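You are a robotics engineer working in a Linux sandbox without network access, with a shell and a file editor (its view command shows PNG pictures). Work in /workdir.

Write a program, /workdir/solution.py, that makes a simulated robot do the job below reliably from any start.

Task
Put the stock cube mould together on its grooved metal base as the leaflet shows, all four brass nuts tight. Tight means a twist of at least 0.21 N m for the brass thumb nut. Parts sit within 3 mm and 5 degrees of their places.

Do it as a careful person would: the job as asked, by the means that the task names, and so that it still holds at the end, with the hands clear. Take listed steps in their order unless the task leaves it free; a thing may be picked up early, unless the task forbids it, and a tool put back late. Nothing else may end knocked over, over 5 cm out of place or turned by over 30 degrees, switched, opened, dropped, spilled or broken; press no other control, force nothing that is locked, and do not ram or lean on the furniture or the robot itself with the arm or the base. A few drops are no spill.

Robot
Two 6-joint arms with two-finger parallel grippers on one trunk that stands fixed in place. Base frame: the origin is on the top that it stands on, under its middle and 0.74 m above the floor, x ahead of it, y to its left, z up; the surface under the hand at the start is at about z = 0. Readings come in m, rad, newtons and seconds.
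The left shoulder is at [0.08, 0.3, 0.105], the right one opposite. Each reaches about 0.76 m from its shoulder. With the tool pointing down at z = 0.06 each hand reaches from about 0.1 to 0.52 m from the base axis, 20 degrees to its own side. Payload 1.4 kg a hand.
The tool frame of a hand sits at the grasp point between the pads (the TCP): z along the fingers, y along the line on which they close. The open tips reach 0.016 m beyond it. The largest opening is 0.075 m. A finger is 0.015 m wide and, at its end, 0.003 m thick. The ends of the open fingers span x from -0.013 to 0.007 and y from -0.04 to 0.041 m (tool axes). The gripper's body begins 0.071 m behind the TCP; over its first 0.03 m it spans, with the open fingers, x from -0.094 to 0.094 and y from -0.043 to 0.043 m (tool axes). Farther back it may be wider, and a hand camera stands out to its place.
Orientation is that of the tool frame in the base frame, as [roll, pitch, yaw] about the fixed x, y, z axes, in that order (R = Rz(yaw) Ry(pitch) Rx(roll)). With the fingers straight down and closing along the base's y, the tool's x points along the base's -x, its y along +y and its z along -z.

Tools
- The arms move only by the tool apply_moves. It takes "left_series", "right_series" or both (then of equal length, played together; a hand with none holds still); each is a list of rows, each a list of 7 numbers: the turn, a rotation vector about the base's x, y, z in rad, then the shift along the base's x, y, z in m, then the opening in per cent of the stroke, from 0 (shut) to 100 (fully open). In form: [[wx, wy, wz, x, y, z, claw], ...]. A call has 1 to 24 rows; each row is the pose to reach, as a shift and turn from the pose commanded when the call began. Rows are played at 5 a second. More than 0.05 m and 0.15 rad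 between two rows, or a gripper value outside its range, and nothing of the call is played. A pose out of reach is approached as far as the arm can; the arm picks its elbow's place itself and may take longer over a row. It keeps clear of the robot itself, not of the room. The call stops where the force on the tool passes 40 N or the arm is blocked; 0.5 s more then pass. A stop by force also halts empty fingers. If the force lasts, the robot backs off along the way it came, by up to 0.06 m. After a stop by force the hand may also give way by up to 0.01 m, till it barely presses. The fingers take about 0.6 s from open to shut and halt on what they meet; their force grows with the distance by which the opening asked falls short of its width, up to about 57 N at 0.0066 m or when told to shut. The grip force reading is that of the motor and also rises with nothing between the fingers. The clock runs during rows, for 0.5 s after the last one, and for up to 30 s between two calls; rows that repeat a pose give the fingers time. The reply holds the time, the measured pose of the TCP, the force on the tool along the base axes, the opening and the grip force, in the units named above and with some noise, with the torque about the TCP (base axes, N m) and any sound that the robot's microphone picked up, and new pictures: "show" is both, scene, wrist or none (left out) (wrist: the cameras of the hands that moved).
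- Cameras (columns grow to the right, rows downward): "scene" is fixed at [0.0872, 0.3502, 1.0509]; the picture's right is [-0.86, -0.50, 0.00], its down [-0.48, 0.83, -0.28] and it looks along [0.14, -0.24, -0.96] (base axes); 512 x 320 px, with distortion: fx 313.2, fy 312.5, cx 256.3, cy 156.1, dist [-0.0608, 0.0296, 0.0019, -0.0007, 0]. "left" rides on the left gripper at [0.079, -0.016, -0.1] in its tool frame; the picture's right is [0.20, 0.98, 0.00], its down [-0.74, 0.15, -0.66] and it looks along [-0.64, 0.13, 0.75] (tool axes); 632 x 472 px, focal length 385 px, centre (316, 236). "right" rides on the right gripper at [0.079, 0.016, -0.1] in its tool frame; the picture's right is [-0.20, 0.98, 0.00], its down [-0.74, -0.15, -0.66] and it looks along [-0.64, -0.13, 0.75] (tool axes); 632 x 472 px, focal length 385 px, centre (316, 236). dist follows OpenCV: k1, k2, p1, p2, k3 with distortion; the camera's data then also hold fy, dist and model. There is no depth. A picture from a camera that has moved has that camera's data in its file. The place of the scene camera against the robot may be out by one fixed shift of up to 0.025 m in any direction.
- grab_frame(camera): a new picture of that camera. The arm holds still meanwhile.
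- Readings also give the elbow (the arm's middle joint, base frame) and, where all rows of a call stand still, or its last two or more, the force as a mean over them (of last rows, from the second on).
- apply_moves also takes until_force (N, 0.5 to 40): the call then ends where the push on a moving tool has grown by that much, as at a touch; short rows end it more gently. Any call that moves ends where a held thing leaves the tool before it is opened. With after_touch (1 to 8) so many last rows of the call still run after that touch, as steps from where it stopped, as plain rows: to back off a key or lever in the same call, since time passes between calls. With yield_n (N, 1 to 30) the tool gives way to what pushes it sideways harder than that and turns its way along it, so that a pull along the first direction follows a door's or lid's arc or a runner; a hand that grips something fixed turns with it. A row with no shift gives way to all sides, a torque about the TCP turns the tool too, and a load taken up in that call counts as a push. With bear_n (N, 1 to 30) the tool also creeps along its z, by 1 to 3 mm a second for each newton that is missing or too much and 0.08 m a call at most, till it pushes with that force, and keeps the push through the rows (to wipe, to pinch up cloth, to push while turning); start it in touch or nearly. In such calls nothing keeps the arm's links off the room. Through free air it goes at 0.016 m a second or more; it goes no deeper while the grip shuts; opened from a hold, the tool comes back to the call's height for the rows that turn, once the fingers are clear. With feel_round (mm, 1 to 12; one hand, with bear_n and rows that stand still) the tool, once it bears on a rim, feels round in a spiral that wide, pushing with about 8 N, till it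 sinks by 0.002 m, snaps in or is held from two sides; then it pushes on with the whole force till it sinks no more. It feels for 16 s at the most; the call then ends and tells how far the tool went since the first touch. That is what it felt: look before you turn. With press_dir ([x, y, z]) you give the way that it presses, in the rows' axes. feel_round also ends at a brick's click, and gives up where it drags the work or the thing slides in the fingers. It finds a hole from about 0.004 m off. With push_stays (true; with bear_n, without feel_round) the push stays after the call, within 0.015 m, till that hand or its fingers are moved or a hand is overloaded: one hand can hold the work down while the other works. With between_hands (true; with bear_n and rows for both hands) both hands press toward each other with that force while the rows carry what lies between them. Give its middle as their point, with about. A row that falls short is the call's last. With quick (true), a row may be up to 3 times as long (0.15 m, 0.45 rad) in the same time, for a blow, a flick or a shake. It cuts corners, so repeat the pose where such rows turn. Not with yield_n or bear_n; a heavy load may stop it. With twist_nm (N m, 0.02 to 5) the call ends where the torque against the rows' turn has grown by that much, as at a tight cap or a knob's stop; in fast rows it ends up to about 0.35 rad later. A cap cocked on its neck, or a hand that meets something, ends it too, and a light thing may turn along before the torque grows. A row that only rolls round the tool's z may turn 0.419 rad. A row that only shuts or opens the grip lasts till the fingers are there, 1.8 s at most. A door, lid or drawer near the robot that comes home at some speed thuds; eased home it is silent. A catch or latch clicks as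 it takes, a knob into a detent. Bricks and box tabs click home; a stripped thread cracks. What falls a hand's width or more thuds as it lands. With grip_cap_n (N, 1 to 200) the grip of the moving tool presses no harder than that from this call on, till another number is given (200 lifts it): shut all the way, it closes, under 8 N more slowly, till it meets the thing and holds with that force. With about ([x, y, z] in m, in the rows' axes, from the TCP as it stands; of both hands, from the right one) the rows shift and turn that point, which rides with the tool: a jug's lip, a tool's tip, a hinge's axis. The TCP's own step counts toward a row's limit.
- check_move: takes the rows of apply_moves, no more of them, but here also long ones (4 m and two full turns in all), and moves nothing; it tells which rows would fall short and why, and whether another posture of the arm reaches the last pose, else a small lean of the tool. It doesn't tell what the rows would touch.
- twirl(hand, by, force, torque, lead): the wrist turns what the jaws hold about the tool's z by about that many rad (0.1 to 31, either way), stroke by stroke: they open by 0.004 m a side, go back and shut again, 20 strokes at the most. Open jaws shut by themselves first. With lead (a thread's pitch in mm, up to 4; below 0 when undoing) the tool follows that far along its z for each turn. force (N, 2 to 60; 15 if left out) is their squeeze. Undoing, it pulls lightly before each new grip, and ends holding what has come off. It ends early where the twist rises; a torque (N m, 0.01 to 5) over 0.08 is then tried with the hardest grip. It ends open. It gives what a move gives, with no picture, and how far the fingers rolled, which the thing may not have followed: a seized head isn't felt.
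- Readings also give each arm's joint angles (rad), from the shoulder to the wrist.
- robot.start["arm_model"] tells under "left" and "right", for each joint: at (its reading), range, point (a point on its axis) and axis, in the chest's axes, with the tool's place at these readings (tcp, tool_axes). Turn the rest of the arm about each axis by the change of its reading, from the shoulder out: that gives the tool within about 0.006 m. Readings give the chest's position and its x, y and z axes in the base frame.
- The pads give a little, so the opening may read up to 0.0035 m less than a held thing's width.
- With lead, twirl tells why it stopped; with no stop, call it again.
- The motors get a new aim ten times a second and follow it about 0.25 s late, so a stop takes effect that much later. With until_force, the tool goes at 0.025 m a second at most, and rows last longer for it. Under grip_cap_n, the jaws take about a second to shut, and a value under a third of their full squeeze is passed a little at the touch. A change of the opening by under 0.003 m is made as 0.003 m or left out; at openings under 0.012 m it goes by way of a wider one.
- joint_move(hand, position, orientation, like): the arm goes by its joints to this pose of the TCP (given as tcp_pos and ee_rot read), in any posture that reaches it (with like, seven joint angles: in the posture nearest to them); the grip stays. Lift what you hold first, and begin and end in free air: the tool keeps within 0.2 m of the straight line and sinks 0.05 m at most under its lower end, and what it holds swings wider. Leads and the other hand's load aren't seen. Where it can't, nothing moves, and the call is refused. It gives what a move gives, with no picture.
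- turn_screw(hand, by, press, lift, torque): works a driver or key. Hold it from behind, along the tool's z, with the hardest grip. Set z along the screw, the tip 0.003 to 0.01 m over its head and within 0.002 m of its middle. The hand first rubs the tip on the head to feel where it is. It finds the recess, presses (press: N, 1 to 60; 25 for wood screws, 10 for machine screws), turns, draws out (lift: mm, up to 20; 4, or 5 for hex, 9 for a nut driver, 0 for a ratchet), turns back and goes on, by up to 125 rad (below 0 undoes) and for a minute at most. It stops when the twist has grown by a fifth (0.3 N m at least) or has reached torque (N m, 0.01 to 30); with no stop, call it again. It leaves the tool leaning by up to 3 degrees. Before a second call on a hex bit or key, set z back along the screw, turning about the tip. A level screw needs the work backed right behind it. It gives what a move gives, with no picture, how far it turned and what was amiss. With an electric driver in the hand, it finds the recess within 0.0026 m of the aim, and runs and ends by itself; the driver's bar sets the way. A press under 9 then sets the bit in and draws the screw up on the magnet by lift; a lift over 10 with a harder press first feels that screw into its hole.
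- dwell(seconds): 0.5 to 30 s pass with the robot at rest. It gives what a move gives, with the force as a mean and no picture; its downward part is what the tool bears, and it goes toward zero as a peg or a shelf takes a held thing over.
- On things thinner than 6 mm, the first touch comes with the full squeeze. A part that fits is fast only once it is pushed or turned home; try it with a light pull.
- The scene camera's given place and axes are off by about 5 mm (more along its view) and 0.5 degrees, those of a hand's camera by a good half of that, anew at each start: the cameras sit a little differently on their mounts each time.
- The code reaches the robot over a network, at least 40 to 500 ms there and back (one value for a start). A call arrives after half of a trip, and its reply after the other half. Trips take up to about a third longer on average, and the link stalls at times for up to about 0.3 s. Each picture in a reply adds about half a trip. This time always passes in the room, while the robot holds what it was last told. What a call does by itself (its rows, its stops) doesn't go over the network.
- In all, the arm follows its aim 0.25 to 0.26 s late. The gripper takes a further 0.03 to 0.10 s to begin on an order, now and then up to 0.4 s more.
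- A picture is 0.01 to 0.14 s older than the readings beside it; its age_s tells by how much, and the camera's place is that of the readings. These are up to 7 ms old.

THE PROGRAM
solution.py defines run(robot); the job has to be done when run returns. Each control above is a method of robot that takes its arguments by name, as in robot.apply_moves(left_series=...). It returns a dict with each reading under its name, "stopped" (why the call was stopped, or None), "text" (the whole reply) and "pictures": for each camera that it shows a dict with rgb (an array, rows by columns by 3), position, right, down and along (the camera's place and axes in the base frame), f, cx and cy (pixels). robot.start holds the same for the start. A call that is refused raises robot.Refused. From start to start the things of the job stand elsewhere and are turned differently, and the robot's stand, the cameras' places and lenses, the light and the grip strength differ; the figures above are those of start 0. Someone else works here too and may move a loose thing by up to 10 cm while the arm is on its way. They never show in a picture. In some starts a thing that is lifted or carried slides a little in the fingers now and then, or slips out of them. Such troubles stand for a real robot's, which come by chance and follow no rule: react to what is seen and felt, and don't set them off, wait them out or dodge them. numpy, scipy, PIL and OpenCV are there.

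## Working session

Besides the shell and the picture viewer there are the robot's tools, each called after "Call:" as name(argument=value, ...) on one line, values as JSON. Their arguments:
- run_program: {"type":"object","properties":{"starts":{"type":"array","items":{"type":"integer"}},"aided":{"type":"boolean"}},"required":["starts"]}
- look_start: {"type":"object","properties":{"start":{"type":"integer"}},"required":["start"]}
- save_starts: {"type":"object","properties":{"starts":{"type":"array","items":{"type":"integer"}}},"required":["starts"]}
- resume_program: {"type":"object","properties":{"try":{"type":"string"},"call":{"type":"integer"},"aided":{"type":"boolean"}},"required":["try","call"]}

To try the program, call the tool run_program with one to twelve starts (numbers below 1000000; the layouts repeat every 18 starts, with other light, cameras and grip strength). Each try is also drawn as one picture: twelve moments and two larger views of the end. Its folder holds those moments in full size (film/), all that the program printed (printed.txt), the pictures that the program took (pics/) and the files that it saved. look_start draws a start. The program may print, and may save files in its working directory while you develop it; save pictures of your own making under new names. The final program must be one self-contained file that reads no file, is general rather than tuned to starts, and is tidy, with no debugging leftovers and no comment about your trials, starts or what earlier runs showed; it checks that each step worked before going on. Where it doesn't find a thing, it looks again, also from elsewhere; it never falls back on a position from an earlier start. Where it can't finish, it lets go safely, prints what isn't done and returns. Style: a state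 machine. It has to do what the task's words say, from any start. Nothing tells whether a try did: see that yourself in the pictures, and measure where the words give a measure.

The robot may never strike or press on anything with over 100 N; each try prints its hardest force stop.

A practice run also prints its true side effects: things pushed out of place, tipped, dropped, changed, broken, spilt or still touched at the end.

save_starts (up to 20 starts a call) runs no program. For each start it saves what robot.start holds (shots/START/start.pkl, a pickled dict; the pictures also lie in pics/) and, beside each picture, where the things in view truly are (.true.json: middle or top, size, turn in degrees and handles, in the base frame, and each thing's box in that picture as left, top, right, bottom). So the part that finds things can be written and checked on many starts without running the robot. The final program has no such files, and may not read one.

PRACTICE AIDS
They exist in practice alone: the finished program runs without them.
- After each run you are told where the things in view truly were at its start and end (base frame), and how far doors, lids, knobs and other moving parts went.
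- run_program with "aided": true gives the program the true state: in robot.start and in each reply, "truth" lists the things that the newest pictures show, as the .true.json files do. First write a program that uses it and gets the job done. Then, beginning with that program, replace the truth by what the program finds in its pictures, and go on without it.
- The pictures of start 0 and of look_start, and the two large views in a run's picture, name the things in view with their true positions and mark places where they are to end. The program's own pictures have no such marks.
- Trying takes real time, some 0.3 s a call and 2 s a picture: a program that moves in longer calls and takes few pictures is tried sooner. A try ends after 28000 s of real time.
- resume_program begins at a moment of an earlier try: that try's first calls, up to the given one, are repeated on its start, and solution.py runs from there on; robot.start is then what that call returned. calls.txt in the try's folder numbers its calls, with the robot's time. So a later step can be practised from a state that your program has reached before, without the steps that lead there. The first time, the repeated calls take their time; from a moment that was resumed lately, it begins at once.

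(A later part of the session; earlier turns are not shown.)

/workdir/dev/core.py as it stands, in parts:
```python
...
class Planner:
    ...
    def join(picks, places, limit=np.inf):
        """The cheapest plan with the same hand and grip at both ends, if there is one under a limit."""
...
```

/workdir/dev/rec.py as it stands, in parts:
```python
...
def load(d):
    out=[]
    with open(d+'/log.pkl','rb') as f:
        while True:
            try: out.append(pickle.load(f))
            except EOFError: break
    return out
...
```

```bash
cd /workdir; cat dev/dbg.py; cat dev/rec.py; cat dev/rp.py; cat dev/lg.sh; ls runs/031_start306 | head -20
```

```text
"""Development wrapper round Job: logging, overlays, checkpoints."""
from dv import *
import core, os, pickle, time, sys, traceback
from rec import Rec
np.set_printoptions(precision=1,suppress=True,linewidth=220)
mm=lambda v:np.asarray(v)*1000
class G: job=None; f=None; off=0; ov=True; stop=None; t0=time.time()
def log(*a):
    print(f'[{G.job.robot._n-1+G.off}]',*a,file=G.f); G.f.flush()
def name(p): return f'{p.kind}#{p.belief.parts.index(p)}' if p in p.belief.parts else 'fingers'
def truth(part,reply):
    ts=[u for u in reply.get('truth') or [] if part.kind.split()[0] in u['name'] and part.kind.split()[-1] in u['name']]
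    if not ts or part.root().local is None: return ''
    c=apply(part.pose(),EZ*part.shape.size[2]/2); t=min(ts,key=lambda u:np.linalg.norm(np.array(u['centre'])-c))
    if np.linalg.norm(np.array(t['centre'])-c)>0.04: return ''
    b=[u for u in reply['truth'] if u['name']=='mould base']
    if b: G.base=flat(*b[0]['centre'][:2],0,np.radians(b[0]['yaw']))
    r=mm(apply(inverse(G.base),t['centre'])) if hasattr(G,'base') else ''
    return f"TRUTH {t['centre']} inbase {r} yaw {t['yaw']} tilt {t['tilt']} {t['foot_top_z']}"
_read=Hand.read
def read(s,reply): _read(s,reply); s.reply=reply; s.grip_force=reply[s.side+'_grasp_force']
Hand.read=read
_learn=Belief.learn
def learn(s,picture,camera,parts):
    m=_learn(s,picture,camera,parts); G.ms.append(m); return m
Belief.learn=learn
_obs=Belief.observe
def observe(s,picture,camera,parts,need,*a,**k):
    G.ms=[]; t=time.time(); r=_obs(s,picture,camera,parts,need,*a,**k); h=camera.parent
    txt=' | '.join(' '.join('%s%d:%.2f'%(g[0].kind[0] if g[0].kind else 'f',*(lambda x:(x.points,x.edges))(Match.of([m[p] for p in g]))) for g in need) for m in G.ms)
    log('   obs',h.side[0],'OK' if r else 'FAIL',txt,f'{time.time()-t:.1f}s','F',h.force,'op',round(h.opening*1000,1))
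    if G.ov:
        n=G.job.robot._n-1+G.off; cv2.imwrite(f'ov/{n:04d}.jpg',overlay(s,picture,camera,parts,scale=1.5)[:580])
    j=G.job
    if r:
        poor=[f'{name(p)}:{m.points:.0f}:{m.edges:.2f}' for p,m in max(G.ms,key=lambda m:Match.of(m.values()).share()).items() if m.points>25 and m.edges<0.6]
        if poor: log('      POOR',*poor)
    if h.held and j.fitting is not None and j.state in('carry','fit'):
        log('      rel',mm(twist_of(inverse(where(j.fitting.target))@h.held.pose())),truth(h.held,h.reply))
    return r
Belief.observe=observe
def wrapm(cls,n,after):
    f=getattr(cls,n)
    def g(s,*a,**k):
        t=time.time(); r=f(s,*a,**k); after(s,r,time.time()-t,*a,**k); return r
    setattr(cls,n,g)
wrapm(Bench,'swing',lambda s,r,t,h,goal,*a:log('  travel',h.side,mm(h.miss(goal))))
wrapm(Hand,'go',lambda s,r,t,goal,*a,**k:log('  go',mm(s.miss(goal)),'F',s.force))
wrapm(Hand,'settle',lambda s,r,t,goal,*a,**k:r and log('  settle',r,mm(s.miss(goal))))
wrapm(Hand,'open_to',lambda s,r,t,w,*a,**k:log('  open',w,'->',s.opening,s.grip_force,'F',s.force,'T',mm(s.torque)))
def traced(s,r,t,poses,**k):
    if 'pushes' in k or 'speed' in k or k.get('touch'): log('  trace' if 'pushes' in k else '  step',mm(s.miss(poses[-1])),'F',s.force,'T',mm(s.torque),truth(s.held,s.reply) if s.held else '',r or '')
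wrapm(Hand,'trace',traced)
wrapm(Planner,'plan',lambda s,r,t,*a:log('PLAN',r and (float(round(r.cost,2)),r.hand.side,name(r.part),'tilt',float(round(r.grip.tilt,2)),mm(r.grip.tips[:3,3]),'seat' if r.target.seat else 'RELAY','SIDE'*(r.grip in SIDE_GRIPS[r.part.kind]),'MEET'*(r.meeting is not None),mm(r.target.local[:3,3])),f'{t:.1f}s'))
wrapm(Planner,'strokes',lambda s,r,t,*a:log('STROKES',r[0].side,'tilt',round(r[1].tilt,2),'span',round(np.ptp(r[2]),2),f'{t:.1f}s'))
wrapm(Fitting,'inspect',lambda s,r,t:log('INSPECT',name(s.part),mm(twist_of(inverse(s.target.local)@G.last_local.get(s.part,s.part.local))),truth(s.part,s.hand.reply)))
wrapm(Screwing,'twist',lambda s,r,t:log('  TWIST',s.nut.belief.parts.index(s.nut),G.job.rounds[s.nut],round(1000*r),round(1000*s.hand.torque[2])))
wrapm(Bench,'confirm',lambda s,r,t,v,kind,place:log('  confirm',kind,mm(place[:2,3]),[mm(p.local[:2,3]) for p in s.things[kind] if p.local is not None]))
G.last_local={}
wrapm(Hand,'barred',lambda s,r,t,path,since=0:r and log('  BARRED',s.side,since,mm(s.pose_at(path[-1])[:3,3]),round(1000*min(map(s.leeway,path[since:])))))
_recount=Bench.recount
def recount(s,p,h,rack):
    G.ms=[]; r=_recount(s,p,h,rack); log('  recount',*['%d:%.2f'%(m.points,m.edges) for m in (Match.of(x.values()) for x in G.ms)],'->','%.2f'%r.edges); return r
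Bench.recount=recount
_sight=Bench.sight
def sight(s,hand,*a,**k):
    r=_sight(s,hand,*a,**k)
    for p in k.get('alone',()):
        G.last_local[p]=p.local
        if G.job.state=='screw': log('      nut',mm(p.local[:3,3]),truth(p,hand.reply))
    return r
Bench.sight=sight
def checkpoint(j):
    r=j.robot; holders=[j,j.bench,*j.bench.hands]; keep=[h.reply for h in j.bench.hands]; tr=getattr(j,'trouble',None); j.trouble=None
    for o in holders: o.robot=None
    pics=[h.picture for h in j.bench.hands]
    for h in j.bench.hands: h.reply=h.picture=None
    pickle.dump(j,open(f'ck/{r._n-1+G.off:04d}.pkl','wb'))
    for o in holders: o.robot=r
    for h,k,p in zip(j.bench.hands,keep,pics): h.reply=k; h.picture=p
    j.trouble=tr
_hunt=Bench.hunt
def describe(part,T):
    return f"mid {mm(apply(T,EZ*part.shape.size[2]/2))} x {T[:3,0]*100} z {T[:3,2]*100}"
def hunt(s,views,part,place):
    t=time.time(); so=s.belief.settle_on; mo=Hunt.merit_of
    def merit_of(h,T): G.merit=mo(h,T); return G.merit
    def settle_on(options,attempt,least=0.0):
        def a(o):
            G.ms=[]; m=attempt(o); ms=[x[part] for x in G.ms[-len(views):]]
            log('     cand %.2f'%m,'merit %.2f'%G.merit,*['%d:%.2f'%(x.points,x.edges) for x in ms],describe(part,part.local)); return m
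        return so(options,a,least)
    s.belief.settle_on=settle_on; Hunt.merit_of=merit_of
    try: lead=_hunt(s,views,part,place)
    finally: del s.belief.settle_on; Hunt.merit_of=mo
    found=part.local is not None
    log('HUNT',name(part),mm(place[:2,3]),f'{time.time()-t:.0f}s',found and (describe(part,part.pose()),part.parent and part.parent.kind,bool(part.on_table()),truth(part,views[-1].hand.reply)))
    if G.ov:
        keep=s.belief.save(); qs=[h.q for h in s.hands]; ims=[]
        for v in views:
            v.hand.recall(v.q); ps=s.in_view(v.hand)
            if ps: _learn(s.belief,v.picture,v.hand.camera,ps)
            ims.append(overlay(s.belief,v.picture,v.hand.camera,[part] if found else [],scale=1.5)[:580])
        sheet(ims,3,f'ov/hunt{G.job.robot._n-1+G.off:04d}.jpg'); s.belief.restore(keep)
        for h,q in zip(s.hands,qs): h.q=q
    if lead is not None: log('LEAD',describe(part,lead))
    return lead
Bench.hunt=hunt
wrapm(Bench,'forget',lambda s,r,t,part:log('FORGET',name(part),mm(s.last_seen[part][:3,3])))
class Stop(Exception): pass
LIMIT=9000
def stated(n):
    f=getattr(Job,n)
    def g(s):
        log('STATE',n,f'{time.time()-G.t0:.0f}s')
        if n not in('recover','progress','choose'): checkpoint(s)
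        if n in('recover','give_up'): log('LAST',[h.reply['text'][-300:] for h in s.bench.hands if h in s.bench.unparked])
        if G.stop and G.stop(s) or time.time()-G.t0>LIMIT: raise Stop()
        try: return f(s)
        except (Setback,s.robot.Refused) as e: log('SETBACK',e); raise
    setattr(Job,n,g)
for n in [n for n,f in vars(Job).items() if callable(f) and f.__code__.co_argcount==1 and n not in('run','at_hand')]: stated(n)
def begin(robot,resume=None,stop=None,ov=True):
    for d in ('ov','ck'): os.makedirs(d,exist_ok=True)
    G.f=open('dbg.txt','w'); G.stop=stop; G.ov=ov; r=Rec(robot)
    if resume:
        j=pickle.load(open(resume,'rb')); G.off=int(os.path.basename(resume)[:4])
        for o in [j,j.bench,*j.bench.hands]: o.robot=r
        for h in j.bench.hands: h.reply=robot.start
        for p in j.bench.belief.parts: p.shape=SHAPES[p.kind]
    else: j=Job(r)
    G.job=j; return j
def main(robot,**k):
    j=begin(robot,**k)
    try: j.run()
    except Stop: print('stopped by dev')
    except Exception: log('CRASH',traceback.format_exc()); print('CRASH',traceback.format_exc()[-200:])
"""Development wrapper: logs every call and reply to log.pkl (pictures as files)."""
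import pickle, time, cv2, os, numpy as np
class Rec:
    def __init__(s,robot):
        s._r=robot; s.Refused=robot.Refused; s.start=robot.start; s._n=0; s._f=open('log.pkl','wb'); os.makedirs('im',exist_ok=True)
        s._log('start',{},robot.start,0)
    def _log(s,name,kw,r,dt):
        r=dict(r); pics={}
        for c,p in (r.get('pictures') or {}).items():
            p=dict(p); f=f'im/{s._n:04d}_{c}.png'; cv2.imwrite(f,p.pop('rgb')[:,:,::-1],[cv2.IMWRITE_PNG_COMPRESSION,1]); p['file']=f; pics[c]=p
        r['pictures']=pics
        pickle.dump((s._n,name,kw,r,dt),s._f); s._f.flush(); s._n+=1
    def note(s,tag,**kw):
        pickle.dump((s._n-1,'note',dict(tag=tag,**kw),{},0),s._f); s._f.flush()
    def __getattr__(s,name):
        def call(**kw):
            t=time.time()
            try: r=getattr(s._r,name)(**kw)
            except s.Refused as e:
                s._log(name,kw,{'refused':str(e)},time.time()-t); raise
            s._log(name,kw,r,time.time()-t); return r
        return call
def load(d):
    out=[]
    with open(d+'/log.pkl','rb') as f:
        while True:
            try: out.append(pickle.load(f))
            except EOFError: break
    return out
def picture(d,p):
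    p=dict(p); p['rgb']=cv2.imread(d+'/'+p['file'])[:,:,::-1].copy(); return p
"""Offline replay: feeds the logged replies of a run to a checkpointed job."""
from dv import *
import core, pickle, rec
np.set_printoptions(precision=1,suppress=True,linewidth=200)
mm=lambda v:np.asarray(v)*1000
class Halt(Exception): pass
class Fake:
    class Refused(Exception): pass
    def __init__(s,d,n):
        s.d=d; s.L={e[0]:e for e in rec.load(d) if e[1]!='note'}; s.n=n; s.start=s.get(0); s.halt=10**9
    def get(s,n):
        r=dict(s.L[n][3]); r['pictures']={c:rec.picture(s.d,p) for c,p in r.get('pictures',{}).items()}; return r
    def __getattr__(s,name):
        def call(**kw):
            if s.n>=s.halt: raise Halt()
            shows=lambda n:bool(s.L[n][3].get('pictures'))
            if 'show' in kw:
                while not shows(s.n+1): s.n+=1
            elif name=='apply_moves' and shows(s.n+1): return s.get(s.n)
            s.n+=1; return s.get(s.n)
        return call
def job(run,n):
    d='/workdir/runs/'+run; r=Fake(d,n)
    if n==0: return Job(r)
    j=pickle.load(open(f'{d}/ck/{n:04d}.pkl','rb'))
    for o in [j,j.bench,*j.bench.hands]: o.robot=r
    for h in j.bench.hands: h.reply=r.get(n)
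    return fix(j)
def fix(j):
    for p in j.bench.belief.parts: p.shape=SHAPES[p.kind]
    for p in j.bench.belief.parts+[f for h in j.bench.hands for f in (h.camera,h.fingers)]:
        if getattr(p,'pivot',None) is None: p.pivot=np.eye(4)
    for h in j.bench.hands:
        if not hasattr(h,'command'): h.command=h.q+h.slack
        if h.held: h.grip=next((g for g in GRIPS[h.held.kind]+SIDE_GRIPS[h.held.kind] if np.allclose(g.tool,h.grip.tool)),h.grip)
    return j
def until_observe(j,n):
    """Runs the job up to the observation of call n; gives its arguments."""
    o=Belief.observe; got=[]
    def f(s,*a,**k):
        if j.robot.n>=n: got.append(a); raise Halt()
        return o(s,*a,**k)
    Belief.observe=f
    try: j.run()
    except Halt: pass
    Belief.observe=o
    return got[0]
#!/bin/bash
# lg.sh run from to [pattern]
awk -v a=$2 -v b=$3 '{n=substr($1,2)+0} n>=a&&n<=b' /workdir/runs/$1/dbg.txt | grep -v LAST | grep "${4:-.}" | sed 's/TRUTH \[[^]]*\]//; s/  */ /g; s/array//g; s/\[ /[/g' | cut -c1-${W:-170}
calls.txt
ck
dbg.txt
film
film.png
im
log.pkl
ov
pics
printed.txt
solution.py
```

```bash
cd /workdir; cat src/76_screw.py; sed -n 90,252p src/10_shapes.py
```

```text
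# ----------------------------------------------------------------------------------------------
# Turning a nut on its stud
# ----------------------------------------------------------------------------------------------

# Twists as the wrist reads them (N m), which is about 0.1 more than the nut bears.
SNUG, FIRM, TIGHT = 0.2, 0.3, 0.42


class Screwing:
    def __init__(self, bench, nut):
        self.bench, self.nut = bench, nut
        self.hand, self.grip, self.yaws = bench.planner.strokes(nut)

    def goal(self, yaw, height=0.0):
        return raised(flat(*self.nut.pose()[:3, 3], yaw) @ self.grip.tool, height)

    def look(self):
        nut = self.nut
        if not self.bench.sight(self.hand, nut, alone=[nut], doubts=[{nut: spread((0, 0, 0.003), 0)}]):
            self.bench.watch(self.hand, nut)
        nut.seat = flat(*nut.seat[:2, 3], np.clip(nut.local[2, 3], BAR_TOP, NUT_START))

    def approach(self):
        middle = np.median(self.yaws)
        self.bench.travel(self.hand, self.goal(middle, 0.025), self.grip.opening)
        self.look()
        self.hand.go(self.goal(middle))

    def wind_up(self):
        """Swings the open fingers back to where a stroke begins, and centres them on the nut."""
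        hand, yaws = self.hand, self.yaws
        now = wrap(yaw_of(hand.pose() @ inverse(self.grip.tool)) - yaws.mean()) + yaws.mean()
        hand.trace([self.goal(yaw) for yaw in yaws[yaws >= min(now, yaws[0])][::3][::-1]], speed=3)
        self.bench.aim(hand, lambda: self.goal(yaws[0]), self.look, side=0.0025, height=0.002, lean=0.03, yaw=0.1)

    def let_go(self):
        self.hand.relax()
        self.hand.open_to(self.grip.opening, 2, grip_cap_n=200)

    def run_down(self):
        """Spins the nut down to just over its bar, with a light grip."""
        self.approach()
        for _ in range(int(70 / np.ptp(self.yaws))):
            self.wind_up()
            if self.nut.seat[2, 3] < BAR_TOP + 0.0013:
                return
            self.hand.open_to(0, 3, grip_cap_n=25)
            self.hand.trace([self.goal(yaw) for yaw in self.yaws[::-3][::-1]], speed=3, touch=True)
            self.let_go()
        raise Setback("the nut doesn't run down")

    def twist(self):
        hand = self.hand
        return (hand.torque + np.cross(hand.pose()[:3, 3] - self.nut.pose()[:3, 3], hand.force))[2]

    def tighten(self):
        """Turns the nut on with the hardest grip, a bit at a time, until it holds against the resting wrist.

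        Weak fingers slip before the twist reads tight; then a long run of firm readings will do.
        """
        self.approach()
        firm = 0
        for _ in range(int(32 / np.ptp(self.yaws))):
            self.wind_up()
            self.hand.open_to(0, 3, grip_cap_n=200)
            yaws, count = self.yaws[1:], 2
            while len(yaws):
                self.hand.trace([self.goal(yaw) for yaw in yaws[:count]], touch=True)
                twist = self.twist()
                firm += twist > FIRM
                if twist > TIGHT or firm > 8:
                    self.let_go()
                    return
                yaws, count = yaws[count:], 3 if firm or twist > SNUG else 8
            self.let_go()
        raise Setback("the nut doesn't get tight")
        sight /= np.linalg.norm(sight, axis=1)[:, None]
        cosine = np.maximum((sight * self.edges[:, 6:9]).sum(1), (sight * self.edges[:, 9:12]).sum(1))
        rows = [self.edges[cosine > 0.03]]
        for x, y, radius, low, high in self.posts:
            dx, dy = eye[0] - x, eye[1] - y
            if np.hypot(dx, dy) > 1.2 * radius:
                z = np.arange(low + 0.002, high - 0.001, self.spacing)
                for sign in (-1, 1):
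                    angle = np.arctan2(dy, dx) + sign * np.arccos(radius / np.hypot(dx, dy))
                    row = np.tile(np.r_[x + radius * np.cos(angle), y + radius * np.sin(angle), 0, EZ, EZ, EZ, 1], (len(z), 1))
                    row[:, 2] = z
                    rows.append(row)
        return np.vstack(rows)

    def hides(self, points, eye):
        """Which points (in the part's frame) it hides from the eye."""
        if not len(self.solids) or not len(points):
            return np.zeros(len(points), bool)
        ray = eye - points
        ray = np.where(np.abs(ray) < 1e-9, 1e-9, ray)[:, None]
        one = (self.solids[None, :, 0] + 0.0003 - points[:, None]) / ray
        two = (self.solids[None, :, 1] - 0.0003 - points[:, None]) / ray
        enter, leave = np.minimum(one, two).max(2), np.maximum(one, two).min(2)
        return ((leave > np.maximum(enter, 0.004)) & (enter < 1)).any(1)

    def outline(self):
        """Points on the edges of the box round the part."""
        length, width, height = self.size
        return np.array([(x, y, z) for x in np.linspace(-length / 2, length / 2, int(length / 0.025) + 2)
                         for y in np.linspace(-width / 2, width / 2, int(width / 0.025) + 2) for z in (0, height)])

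    def gap(self, points):
        """How far points (in the part's frame) are from its boxes."""
        out = np.maximum(self.solids[None, :, 0] - points[:, None], points[:, None] - self.solids[None, :, 1])
        return (np.linalg.norm(np.maximum(out, 0), axis=2) + np.minimum(out.max(2), 0)).min(1)


def base_shape():
    shape = Shape((0.22, 0.19, BASE_TOP))
    shape.box((-0.11, -0.095, 0), (0.11, 0.095, BASE_TOP), foot=0.15)
    for k in range(4):
        shape.slot(0.0905, (k - 1.5) * PITCH, 0.003, BASE_TOP, 0.7)
    for x, y in STUDS:
        shape.post(x, y, 0.004, BASE_TOP + 0.006, STUD_TOP)
        shape.ring(x, y, STUD_TOP, 0.004, 10)
    return shape


def slat_shape(half_length, height, notches, upward, colour):
    """A slat with notches that open upward or downward."""
    shape = Shape((2 * half_length, 2 * SLAT, height), colour, 0.003)
    mouth, back = (height, 0.0) if upward else (0.0, height)
    out = EZ if upward else -EZ
    root, chamfer = mouth - 0.0145 * out[2], 0.0013
    centres = (np.arange(notches) - (notches - 1) / 2) * PITCH
    marks = np.r_[-half_length, np.c_[centres - 0.003, centres + 0.003].ravel(), half_length]
    shape.solid((-half_length, -SLAT, min(root, back)), (half_length, SLAT, max(root, back)))
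    for a, b in zip(marks[::2], marks[1::2]):
        inner = root - 0.001 * out[2]
        shape.solid((a, -SLAT, min(inner, mouth)), (b, SLAT, max(inner, mouth)))
        cut = [chamfer * (abs(x) < half_length) for x in (a, b)]
        for side in (-1, 1):
            shape.edge((a + cut[0], side * SLAT, mouth), (b - cut[1], side * SLAT, mouth), out, side * EY)
        for x, sign, c in ((a, -1, cut[0]), (b, 1, cut[1])):
            shape.edge((x - sign * c, -SLAT, mouth), (x - sign * c, SLAT, mouth), out, out if c else sign * EX)
            for side in (-1, 1):
                y = side * SLAT
                shape.edge((x, y, root if c else back), (x, y, mouth - c * out[2]), sign * EX, side * EY)
    for side in (-1, 1):
        y = side * SLAT
        shape.edge((-half_length, y, back), (half_length, y, back), -out, side * EY)
        shape.edge((side * half_length, -SLAT, back), (side * half_length, SLAT, back), -out, side * EX, 2.0)
        for x in centres:
            shape.edge((x - 0.003, y, root), (x + 0.003, y, root), out, side * EY)
    return shape


def rack_shape(half_length, half_width, slots, pitch, slot_length):
    shape = Shape((2 * half_length, 2 * half_width, RACK_TOP), WOOD)
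    shape.box((-half_length, -half_width, 0), (half_length, half_width, RACK_TOP), foot=0.15)
    shape.slots, shape.echoes = (np.arange(slots) - (slots - 1) / 2) * pitch, [-pitch * EY, pitch * EY]
    for y in shape.slots:
        shape.slot(slot_length / 2 + 0.001, y, 0.0033, RACK_TOP, 0.3)
    return shape


def lid_shape():
    shape = Shape((0.191, 0.131, LID_TOP), GREEN)
    shape.box((-0.0955, -0.0655, 0), (0.0955, 0.0655, LID_TOP - 0.0005))
    shape.box((-0.0228, -0.0067, LID_TOP), (0.0228, 0.0067, 0.0345), weight=0.7)
    return shape


def bar_shape():
    shape = Shape((0.19, 0.024, 0.012), WOOD, 0.003)
    shape.box((-0.095, -0.012, 0), (0.095, 0.012, 0.0118))
    shape.edges[np.abs(shape.edges[:, 0]) > 0.0945, 12] *= 1.5
    shape.echoes = [0.006 * k * EX for k in range(-10, 11) if k]
    for x in (-STUD_Y, STUD_Y):
        shape.ring(x, 0, 0.012, 0.0055, 14, rim=False)
    return shape


def nut_shape():
    shape = Shape((2 * NUT_RADIUS, 2 * NUT_RADIUS, NUT_HEIGHT), BRASS, 0.002)
    shape.post(0, 0, NUT_RADIUS, NUT_COLLAR, NUT_HEIGHT)
    shape.solid((-0.007, -0.007, 0), (0.007, 0.007, NUT_COLLAR + 0.001))
    shape.ring(0, 0, NUT_HEIGHT, NUT_RADIUS, 48)
    shape.ring(0, 0, NUT_COLLAR, NUT_RADIUS, 48, face=-EZ, weight=0.5)
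    shape.ring(0, 0, NUT_HEIGHT, 0.0043, 18, rim=False)
    shape.ring(0, 0, 0, 0.0043, 18, rim=False, face=-EZ)
    shape.ring(0, 0, 0, 0.008, 28, rim=False, face=-EZ, weight=0.5)
    return shape


# A finger's corners in tool axes, with y counted outward from its pad.
FINGER = dict(tip=(0.0056, 0.0001, 0.016), tip_out=(0.0059, 0.0027, 0.0159), knee=(0.0059, 0.0077, -0.0113),
              root_out=(0.0062, 0.0216, -0.045), root=(0.0057, 0.0026, -0.045), heel=(-0.0074, -0.0001, 0.0145),
              back=(-0.0459, 0.0019, -0.03))


def finger_point(corner, side, opening):
    return np.array([corner[0], side * (opening / 2 + corner[1]), corner[2]])


def fingers_shape(opening):
    shape = Shape(colour=DARK, spacing=0.002)
    for side in (-1, 1):
        at = {name: finger_point(corner, side, opening) for name, corner in FINGER.items()}
        for a, b, face, weight in (("tip", "tip_out", EX, 3), ("tip_out", "knee", EX, 1), ("knee", "root_out", EX, 0.3),
                                   ("tip", "root", side * EY, 0.5), ("tip", "heel", -side * EY, 1),
                                   ("heel", "back", -side * EY, 0.5)):
            shape.edge(at[a], at[b], face, weight=weight)
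    return shape


def finger_hulls(opening):
    """Convex pieces that cover both fingers as the hand's camera sees them."""
    point = [FINGER[name] for name in ("tip", "tip_out", "heel", "knee")]
    knee = [FINGER["knee"], (0.006, 0.001, -0.0113), (-0.031, 0.001, -0.0113), (-0.031, 0.0077, -0.0113)]
    root = [(0.007, 0.002, -0.062), (0.007, 0.03, -0.058), (-0.075, 0.002, -0.062), (-0.075, 0.03, -0.062)]
    return [np.array([finger_point(corner, side, opening) for corner in piece])
            for side in (-1, 1) for piece in (point + knee, knee + root)]


def gripper_points(opening, camera):
    """Points on the outside of the fingers, the gripper's body and the camera, in tool axes."""
    points = []
    for z in np.r_[0.016:-0.02:-0.006, -0.03:-0.072:-0.01]:
        back = np.interp(-z, (-0.0145, 0.03, 0.071), (-0.0074, -0.046, -0.09))
        thick = np.interp(-z, (-0.016, 0.0113, 0.045), (0.003, 0.0077, 0.0216))
        for x in np.linspace(back, 0.006, int((0.006 - back) / 0.012) + 2):
            points += [(x, side * min(opening / 2 + y, 0.046), z) for side in (-1, 1) for y in (0, thick)]
    points += itertools.product(np.linspace(-0.094, 0.04, 8), np.linspace(-0.043, 0.043, 5), (-0.071,))
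    points += itertools.product((-0.094, 0.04), (-0.043, 0, 0.043), (-0.1, -0.16))
    points += itertools.product((0.055, 0.08, 0.105), camera[1] + np.array([-0.023, 0, 0.023]), (-0.083, -0.105, -0.13))
    return np.array(points)


SHAPES = {"base": base_shape(), "long rack": rack_shape(0.1003, 0.0602, 4, 0.030, 0.18),
          "cross rack": rack_shape(0.0705, 0.096, 6, 0.032, 0.12), "long slat": slat_shape(0.09, 0.036, 6, True, GREY),
          "cross slat": slat_shape(0.06, 0.028, 4, False, ORANGE), "lid": lid_shape(), "bar": bar_shape(),
          "nut": nut_shape()}
```

```bash
cd /workdir/dev; cat > lid.py <<'E'
import sys,glob,rec,numpy as np,re,os
for d in sorted(sum([glob.glob('/workdir/runs/'+a) for a in sys.argv[1:]],[])):
    if not os.path.exists(d+'/log.pkl'): continue
    st={}
    for l in open(d+'/dbg.txt'):
        m=re.match(r'\[(\d+)\] STATE (\w+)',l)
        if m: st[int(m[1])]=m[2]
    try: L=rec.load(d)
    except Exception as e: print(d,e); continue
    base=None; last=None; out=[]; s=''
    for n,name,kw,r,dt in L:
        s=st.get(n-1,s)
        tr=r.get('truth') or []
        for u in tr:
            if u['name']=='mould base': base=u
        for u in tr:
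            if 'lid' in u['name'] and base:
                dv=np.array(u['centre'])-base['centre']; a=np.radians(base['yaw'])
                x=np.cos(a)*dv[0]+np.sin(a)*dv[1]; y=-np.sin(a)*dv[0]+np.cos(a)*dv[1]
                if np.hypot(x,y)<0.012 and u['centre'][2]<0.062:
                    v=np.array([x,y])*1000
                    if last is None or np.abs(v-last).max()>0.5:
                        out.append(f'{n}:{s}:({v[0]:.1f},{v[1]:.1f})'); last=v
    print(os.path.basename(d),' '.join(out))
E
OMP_NUM_THREADS=1 python3 lid.py '031*' '028*' '027*'; python3 - <<'E'
import sys; sys.path.insert(0,'/workdir/dev')
import rec
L=rec.load('/workdir/runs/031_start306')
for n,name,kw,r,dt in L[::-1]:
    if r.get('truth'):
        for u in r['truth']: print(u)
        break
E
```

```text
027_start186 363:fit:(0.0,0.0) 366:release:(0.0,1.0) 449:fit:(-1.0,1.0) 501:fit:(0.0,1.0)
027_start187 477:fit:(2.2,-1.7) 478:fit:(2.1,-0.7) 482:fit:(1.0,0.1)
027_start190 462:fit:(1.2,-0.7)
027_start195 363:fit:(2.0,1.0) 366:fit:(2.0,-0.0) 370:fit:(1.0,1.0) 371:fit:(2.0,-0.0)
027_start197 364:fit:(2.0,0.0) 367:release:(2.0,-1.0) 513:fit:(2.0,-2.0) 632:screw:(2.0,-1.0) 633:screw:(2.0,-2.0) 941:screw:(2.0,-1.0) 943:screw:(1.0,-1.0) 963:screw:(1.0,-2.0)
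027_start213 416:fit:(2.0,-0.0) 418:fit:(1.0,-2.0) 420:fit:(1.0,-0.0) 421:fit:(1.0,1.0) 428:fit:(2.0,1.0) 433:fit:(2.0,-0.0)
028_start195 363:fit:(1.0,-2.0) 364:fit:(2.0,-1.0) 371:fit:(1.0,-1.0) 372:fit:(2.0,-1.0) 375:fit:(2.0,-0.0)
028_start220 412:fit:(1.0,0.1) 414:release:(2.1,-0.8) 443:fit:(1.1,-0.9)
028_start222 416:fit:(0.0,1.0) 419:fit:(-0.0,-1.0) 431:release:(1.0,-0.0) 517:fit:(1.0,1.0) 774:screw:(0.0,1.0) 790:screw:(1.0,1.0) 811:screw:(0.0,1.0) 816:screw:(1.0,1.0) 824:screw:(0.0,1.0) 1030:screw:(1.0,1.0)
028_start223 365:fit:(2.0,0.2) 588:screw:(1.0,0.1) 820:screw:(2.0,0.2) 830:screw:(1.0,0.1) 871:screw:(2.0,0.2) 873:screw:(1.0,0.1) 880:screw:(2.0,0.2)
028_start224 387:fit:(0.0,0.0) 389:fit:(-1.0,1.0) 392:fit:(0.0,1.0) 397:release:(1.0,-0.0)
028_start226 431:fit:(-1.9,-0.4) 432:fit:(-0.2,1.0) 435:fit:(1.2,-0.7)
028_start232 410:fit:(2.0,0.1)
028_start233 373:fit:(1.0,-1.0) 376:release:(2.0,1.0) 630:screw:(1.0,1.0) 936:screw:(1.0,0.0) 937:screw:(1.0,1.0) 938:screw:(1.0,0.0)
031_start306 390:fit:(2.0,0.2) 393:fit:(1.0,0.1) 398:fit:(2.1,-0.8) 400:fit:(2.2,-1.8) 404:fit:(2.1,-0.8) 408:fit:(1.0,0.1) 1040:screw:(-0.0,0.0)
031_start309 395:fit:(0.1,1.0) 396:fit:(-0.9,1.1) 399:fit:(-1.0,0.1) 538:fit:(-0.9,1.1)
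031_start314 419:fit:(2.0,-0.1) 420:fit:(1.9,-1.1)
031_start315 353:fit:(-1.0,1.0) 487:fit:(-1.0,-0.0) 512:fit:(-1.0,1.0)
031_start316 481:fit:(-1.5,-2.4) 486:fit:(-0.7,-1.2) 493:fit:(-1.9,-0.4) 494:fit:(-1.7,-1.4) 942:fit:(-1.5,-2.4) 1415:screw:(-1.7,-1.4) 1437:screw:(-1.5,-2.4) 1441:screw:(-1.7,-1.4)
031_start319 372:fit:(0.9,1.1) 380:fit:(0.0,0.0) 383:release:(1.0,0.1) 411:fit:(0.0,0.0) 466:fit:(1.1,-0.9) 500:fit:(0.1,-1.0) 854:screw:(1.1,-0.9)
{'name': 'mould base', 'centre': [0.371, 0.114, 0.039], 'size': [0.22, 0.19, 0.078], 'yaw': -95.0, 'tilt': 0, 'foot_top_z': [0.0, 0.078]}
{'name': 'mould lid', 'centre': [0.371, 0.114, 0.058], 'size': [0.191, 0.131, 0.035], 'yaw': -95.0, 'tilt': 0, 'foot_top_z': [0.041, 0.076]}
{'name': 'clamp bar', 'centre': [0.365, 0.054, 0.06], 'size': [0.19, 0.024, 0.012], 'yaw': -5.0, 'tilt': 0, 'foot_top_z': [0.053, 0.066]}
{'name': 'clamp bar', 'centre': [0.375, 0.174, 0.06], 'size': [0.19, 0.024, 0.012], 'yaw': -5.0, 'tilt': 0, 'foot_top_z': [0.053, 0.066]}
{'name': 'brass thumb nut', 'centre': [0.445, 0.047, 0.074], 'size': [0.028, 0.028, 0.016], 'yaw': -71.0, 'tilt': 0, 'foot_top_z': [0.065, 0.082]}
{'name': 'brass thumb nut', 'centre': [0.456, 0.167, 0.074], 'size': [0.028, 0.028, 0.016], 'yaw': -120.0, 'tilt': 0, 'foot_top_z': [0.065, 0.082]}
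{'name': 'brass thumb nut', 'centre': [0.296, 0.181, 0.074], 'size': [0.028, 0.028, 0.016], 'yaw': 88.0, 'tilt': 0, 'foot_top_z': [0.066, 0.082]}
{'name': 'brass thumb nut', 'centre': [0.286, 0.061, 0.074], 'size': [0.028, 0.028, 0.016], 'yaw': 107.0, 'tilt': 0, 'foot_top_z': [0.066, 0.082]}
{'name': 'handle post', 'centre': [0.193, -0.59, 0.056], 'size': [0.02, 0.02, 0.088], 'yaw': -90.0, 'tilt': 0, 'foot_top_z': [0.012, 0.1]}
{'name': 'peg board', 'centre': [0.163, -0.59, 0.015], 'size': [0.055, 0.115, 0.03], 'yaw': -90.0, 'tilt': 0, 'foot_top_z': [0.0, 0.03]}
{'name': 'pepper shaker', 'centre': [0.196, -0.672, 0.038], 'size': [0.036, 0.036, 0.076], 'yaw': -90.0, 'tilt': 0, 'foot_top_z': [0.0, 0.076]}
{'name': 'slat holder', 'centre': [0.226, 0.383, 0.008], 'size': [0.2, 0.12, 0.016], 'yaw': -126.0, 'tilt': 0, 'foot_top_z': [0.0, 0.016]}
{'name': 'cruet stand', 'centre': [0.318, -0.71, 0.063], 'size': [0.136, 0.136, 0.126], 'yaw': -90.0, 'tilt': 0, 'foot_top_z': [0.0, 0.126]}
{'name': 'slat holder', 'centre': [0.453, 0.406, 0.008], 'size': [0.14, 0.19, 0.016], 'yaw': 3.0, 'tilt': 0, 'foot_top_z': [0.0, 0.016]}
```

```bash
cd /workdir; for d in runs/027* runs/028* runs/031*; do [ -f $d/dbg.txt ] && { echo "$(basename $d) $(grep 'PLAN.*lid' $d/dbg.txt | tail -1 | cut -d, -f2,5) $(grep 'INSPECT lid' $d/dbg.txt | tail -1 | sed 's/  */ /g' | cut -c1-150)"; }; done; grep -n "lid" src/60_plan.py src/00_head.py | head -20
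```

```text
027_start186  'right', 0.0 [370] INSPECT lid#1 [-0.4 1.2 0.6 0. -5.7 -3.3] TRUTH [0.389, -0.183, 0.059] inbase [ 0. 1. 59.] yaw 91.0 tilt 0 [0.041, 0.076]
027_start187  'right', 0.0 [488] INSPECT lid#1 [-0. -0.3 -0.3 -4.2 3.8 1.6] TRUTH [0.39, -0.194, 0.059] inbase [ 1. 0.1 59. ] yaw 84.0 tilt 0 [0.041, 0.076]
027_start190  'right', 0.2 [468] INSPECT lid#1 [-0.1 0. -0.6 1.4 3.5 -2.7] TRUTH [0.38, -0.095, 0.059] inbase [ 1.2 -0.7 59. ] yaw 77.0 tilt 0 [0.041, 0.076]
027_start195  'right', 0.5 [381] INSPECT lid#1 [-0.4 -0.1 -1.4 9.7 3.7 1.9] TRUTH [0.368, 0.108, 0.059] inbase [ 2. 0. 59.] yaw 90.0 tilt 0 [0.041, 0.076]
027_start197  'right', 0.2 [370] INSPECT lid#1 [-0.2 0.2 -1. 0.9 -2.5 -2.8] TRUTH [0.398, -0.006, 0.059] inbase [ 2. -1. 59.] yaw -91.0 tilt 0 [0.041, 0.076]
027_start213  'right', 0.5 [438] INSPECT lid#1 [-0.5 -0.3 -0.8 8.1 3.9 -1.1] TRUTH [0.368, 0.108, 0.059] inbase [ 2. 0. 59.] yaw 90.0 tilt 0 [0.041, 0.076]
028_start195  'right', 0.5 [380] INSPECT lid#1 [-0.3 -0.2 -0.2 2.4 0.2 -1.3] TRUTH [0.368, 0.108, 0.059] inbase [ 2. 0. 59.] yaw 90.0 tilt 0 [0.041, 0.076]
028_start220  'right', 0.0 [418] INSPECT lid#1 [-1.4 0.1 -0.6 -1.1 -5.9 0.8] TRUTH [0.38, -0.077, 0.059] inbase [ 2.1 -0.8 59. ] yaw 84.0 tilt 0 [0.041, 0.076]
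028_start222  'right', 0.0 [435] INSPECT lid#1 [-0.2 0.7 -0.1 3.3 -4.4 -2.6] TRUTH [0.388, -0.184, 0.059] inbase [ 1. -0. 59.] yaw 91.0 tilt 0 [0.041, 0.076]
028_start223  'right', 0.0 [371] INSPECT lid#1 [-0.8 -0.4 -0.3 -3.4 3.6 1.1] TRUTH [0.39, -0.195, 0.059] inbase [ 2. 0.2 59. ] yaw 84.0 tilt 0 [0.041, 0.076]
028_start224  'right', 0.2 [400] INSPECT lid#1 [-0. -0.2 0. 6.1 3.8 -0.5] TRUTH [0.307, 0.083, 0.059] inbase [ 1. -0. 59.] yaw -87.0 tilt 0 [0.041, 0.076]
028_start226  'right', 0.1 [444] INSPECT lid#1 [-0.3 0.3 -0.9 -0.9 1.7 -3.3] TRUTH [0.38, -0.095, 0.059] inbase [ 1.2 -0.7 59. ] yaw -103.0 tilt 0 [0.041, 0.076]
028_start232  'right', 0.1 [417] INSPECT lid#1 [-0.8 -0.7 0.3 0. 3.7 -0.1] TRUTH [0.397, -0.081, 0.059] inbase [ 2. 0.1 59. ] yaw 88.0 tilt 0 [0.041, 0.076]
028_start233  'right', 0.2 [379] INSPECT lid#1 [-0.9 -0.5 0.2 5. -3.8 4.1] TRUTH [0.4, -0.006, 0.059] inbase [ 2. 1. 59.] yaw -91.0 tilt 0 [0.041, 0.076]
031_start306  'right', 0.5 [413] INSPECT lid#1 [ 0.3 -0.2 -0.6 14.9 8.1 0.1] TRUTH [0.371, 0.113, 0.059] inbase [ 1. 0.1 59. ] yaw -95.0 tilt 0 [0.041, 0.076]
031_start309  'right', 0.1 [406] INSPECT lid#1 [-0.6 -0.1 -0.3 -0.2 0.8 0.1] TRUTH [0.374, 0.0, 0.059] inbase [-1. 0.1 59. ] yaw -83.0 tilt 0 [0.041, 0.076]
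031_start314  'right', 0.2 [430] INSPECT lid#1 [-0.1 0.2 -0.3 5.3 2.4 -2.7] TRUTH [0.306, 0.082, 0.059] inbase [ 1.9 -1.1 59. ] yaw -88.0 tilt 0 [0.041, 0.076]
031_start315  'right', 0.0 [359] INSPECT lid#1 [ 1.5 -0.2 -0.2 1.6 2.7 1.6] TRUTH [0.254, 0.078, 0.059] inbase [-1. 1. 59.] yaw 178.0 tilt 0 [0.041, 0.076]
031_start316  'right', 0.1 [499] INSPECT lid#1 [ 0.7 1.1 -1.5 11. 2.2 -2.4] TRUTH [0.38, -0.092, 0.059] inbase [-1.7 -1.4 59. ] yaw 77.0 tilt 0 [0.041, 0.076]
031_start319  'right', 0.0 [387] INSPECT lid#1 [-1.3 -0.5 0.2 12.6 -1.6 0.7] TRUTH [0.227, 0.073, 0.059] inbase [ 1. 0.1 59. ] yaw -4.0 tilt 0 [0.041, 0.076]
src/60_plan.py:37:         "lid": grips(flat(z=0.016), (0,), 0.0155, 0.034) + grips(flat(z=0.016, yaw=np.pi / 2), (0,), 0.047, 0.064, 1.0),
src/60_plan.py:41:              "lid": [], "bar": side_grips("bar", 0.06, 0.016), "nut": []}
src/60_plan.py:43:GATES = {"long slat": 0.016, "cross slat": 0.034, "lid": 0.012, "bar": 0.030, "nut": 0.010}
src/00_head.py:1:"""Puts the stock cube mould together: long slats, cross slats, lid, clamp bars, thumb nuts.
```

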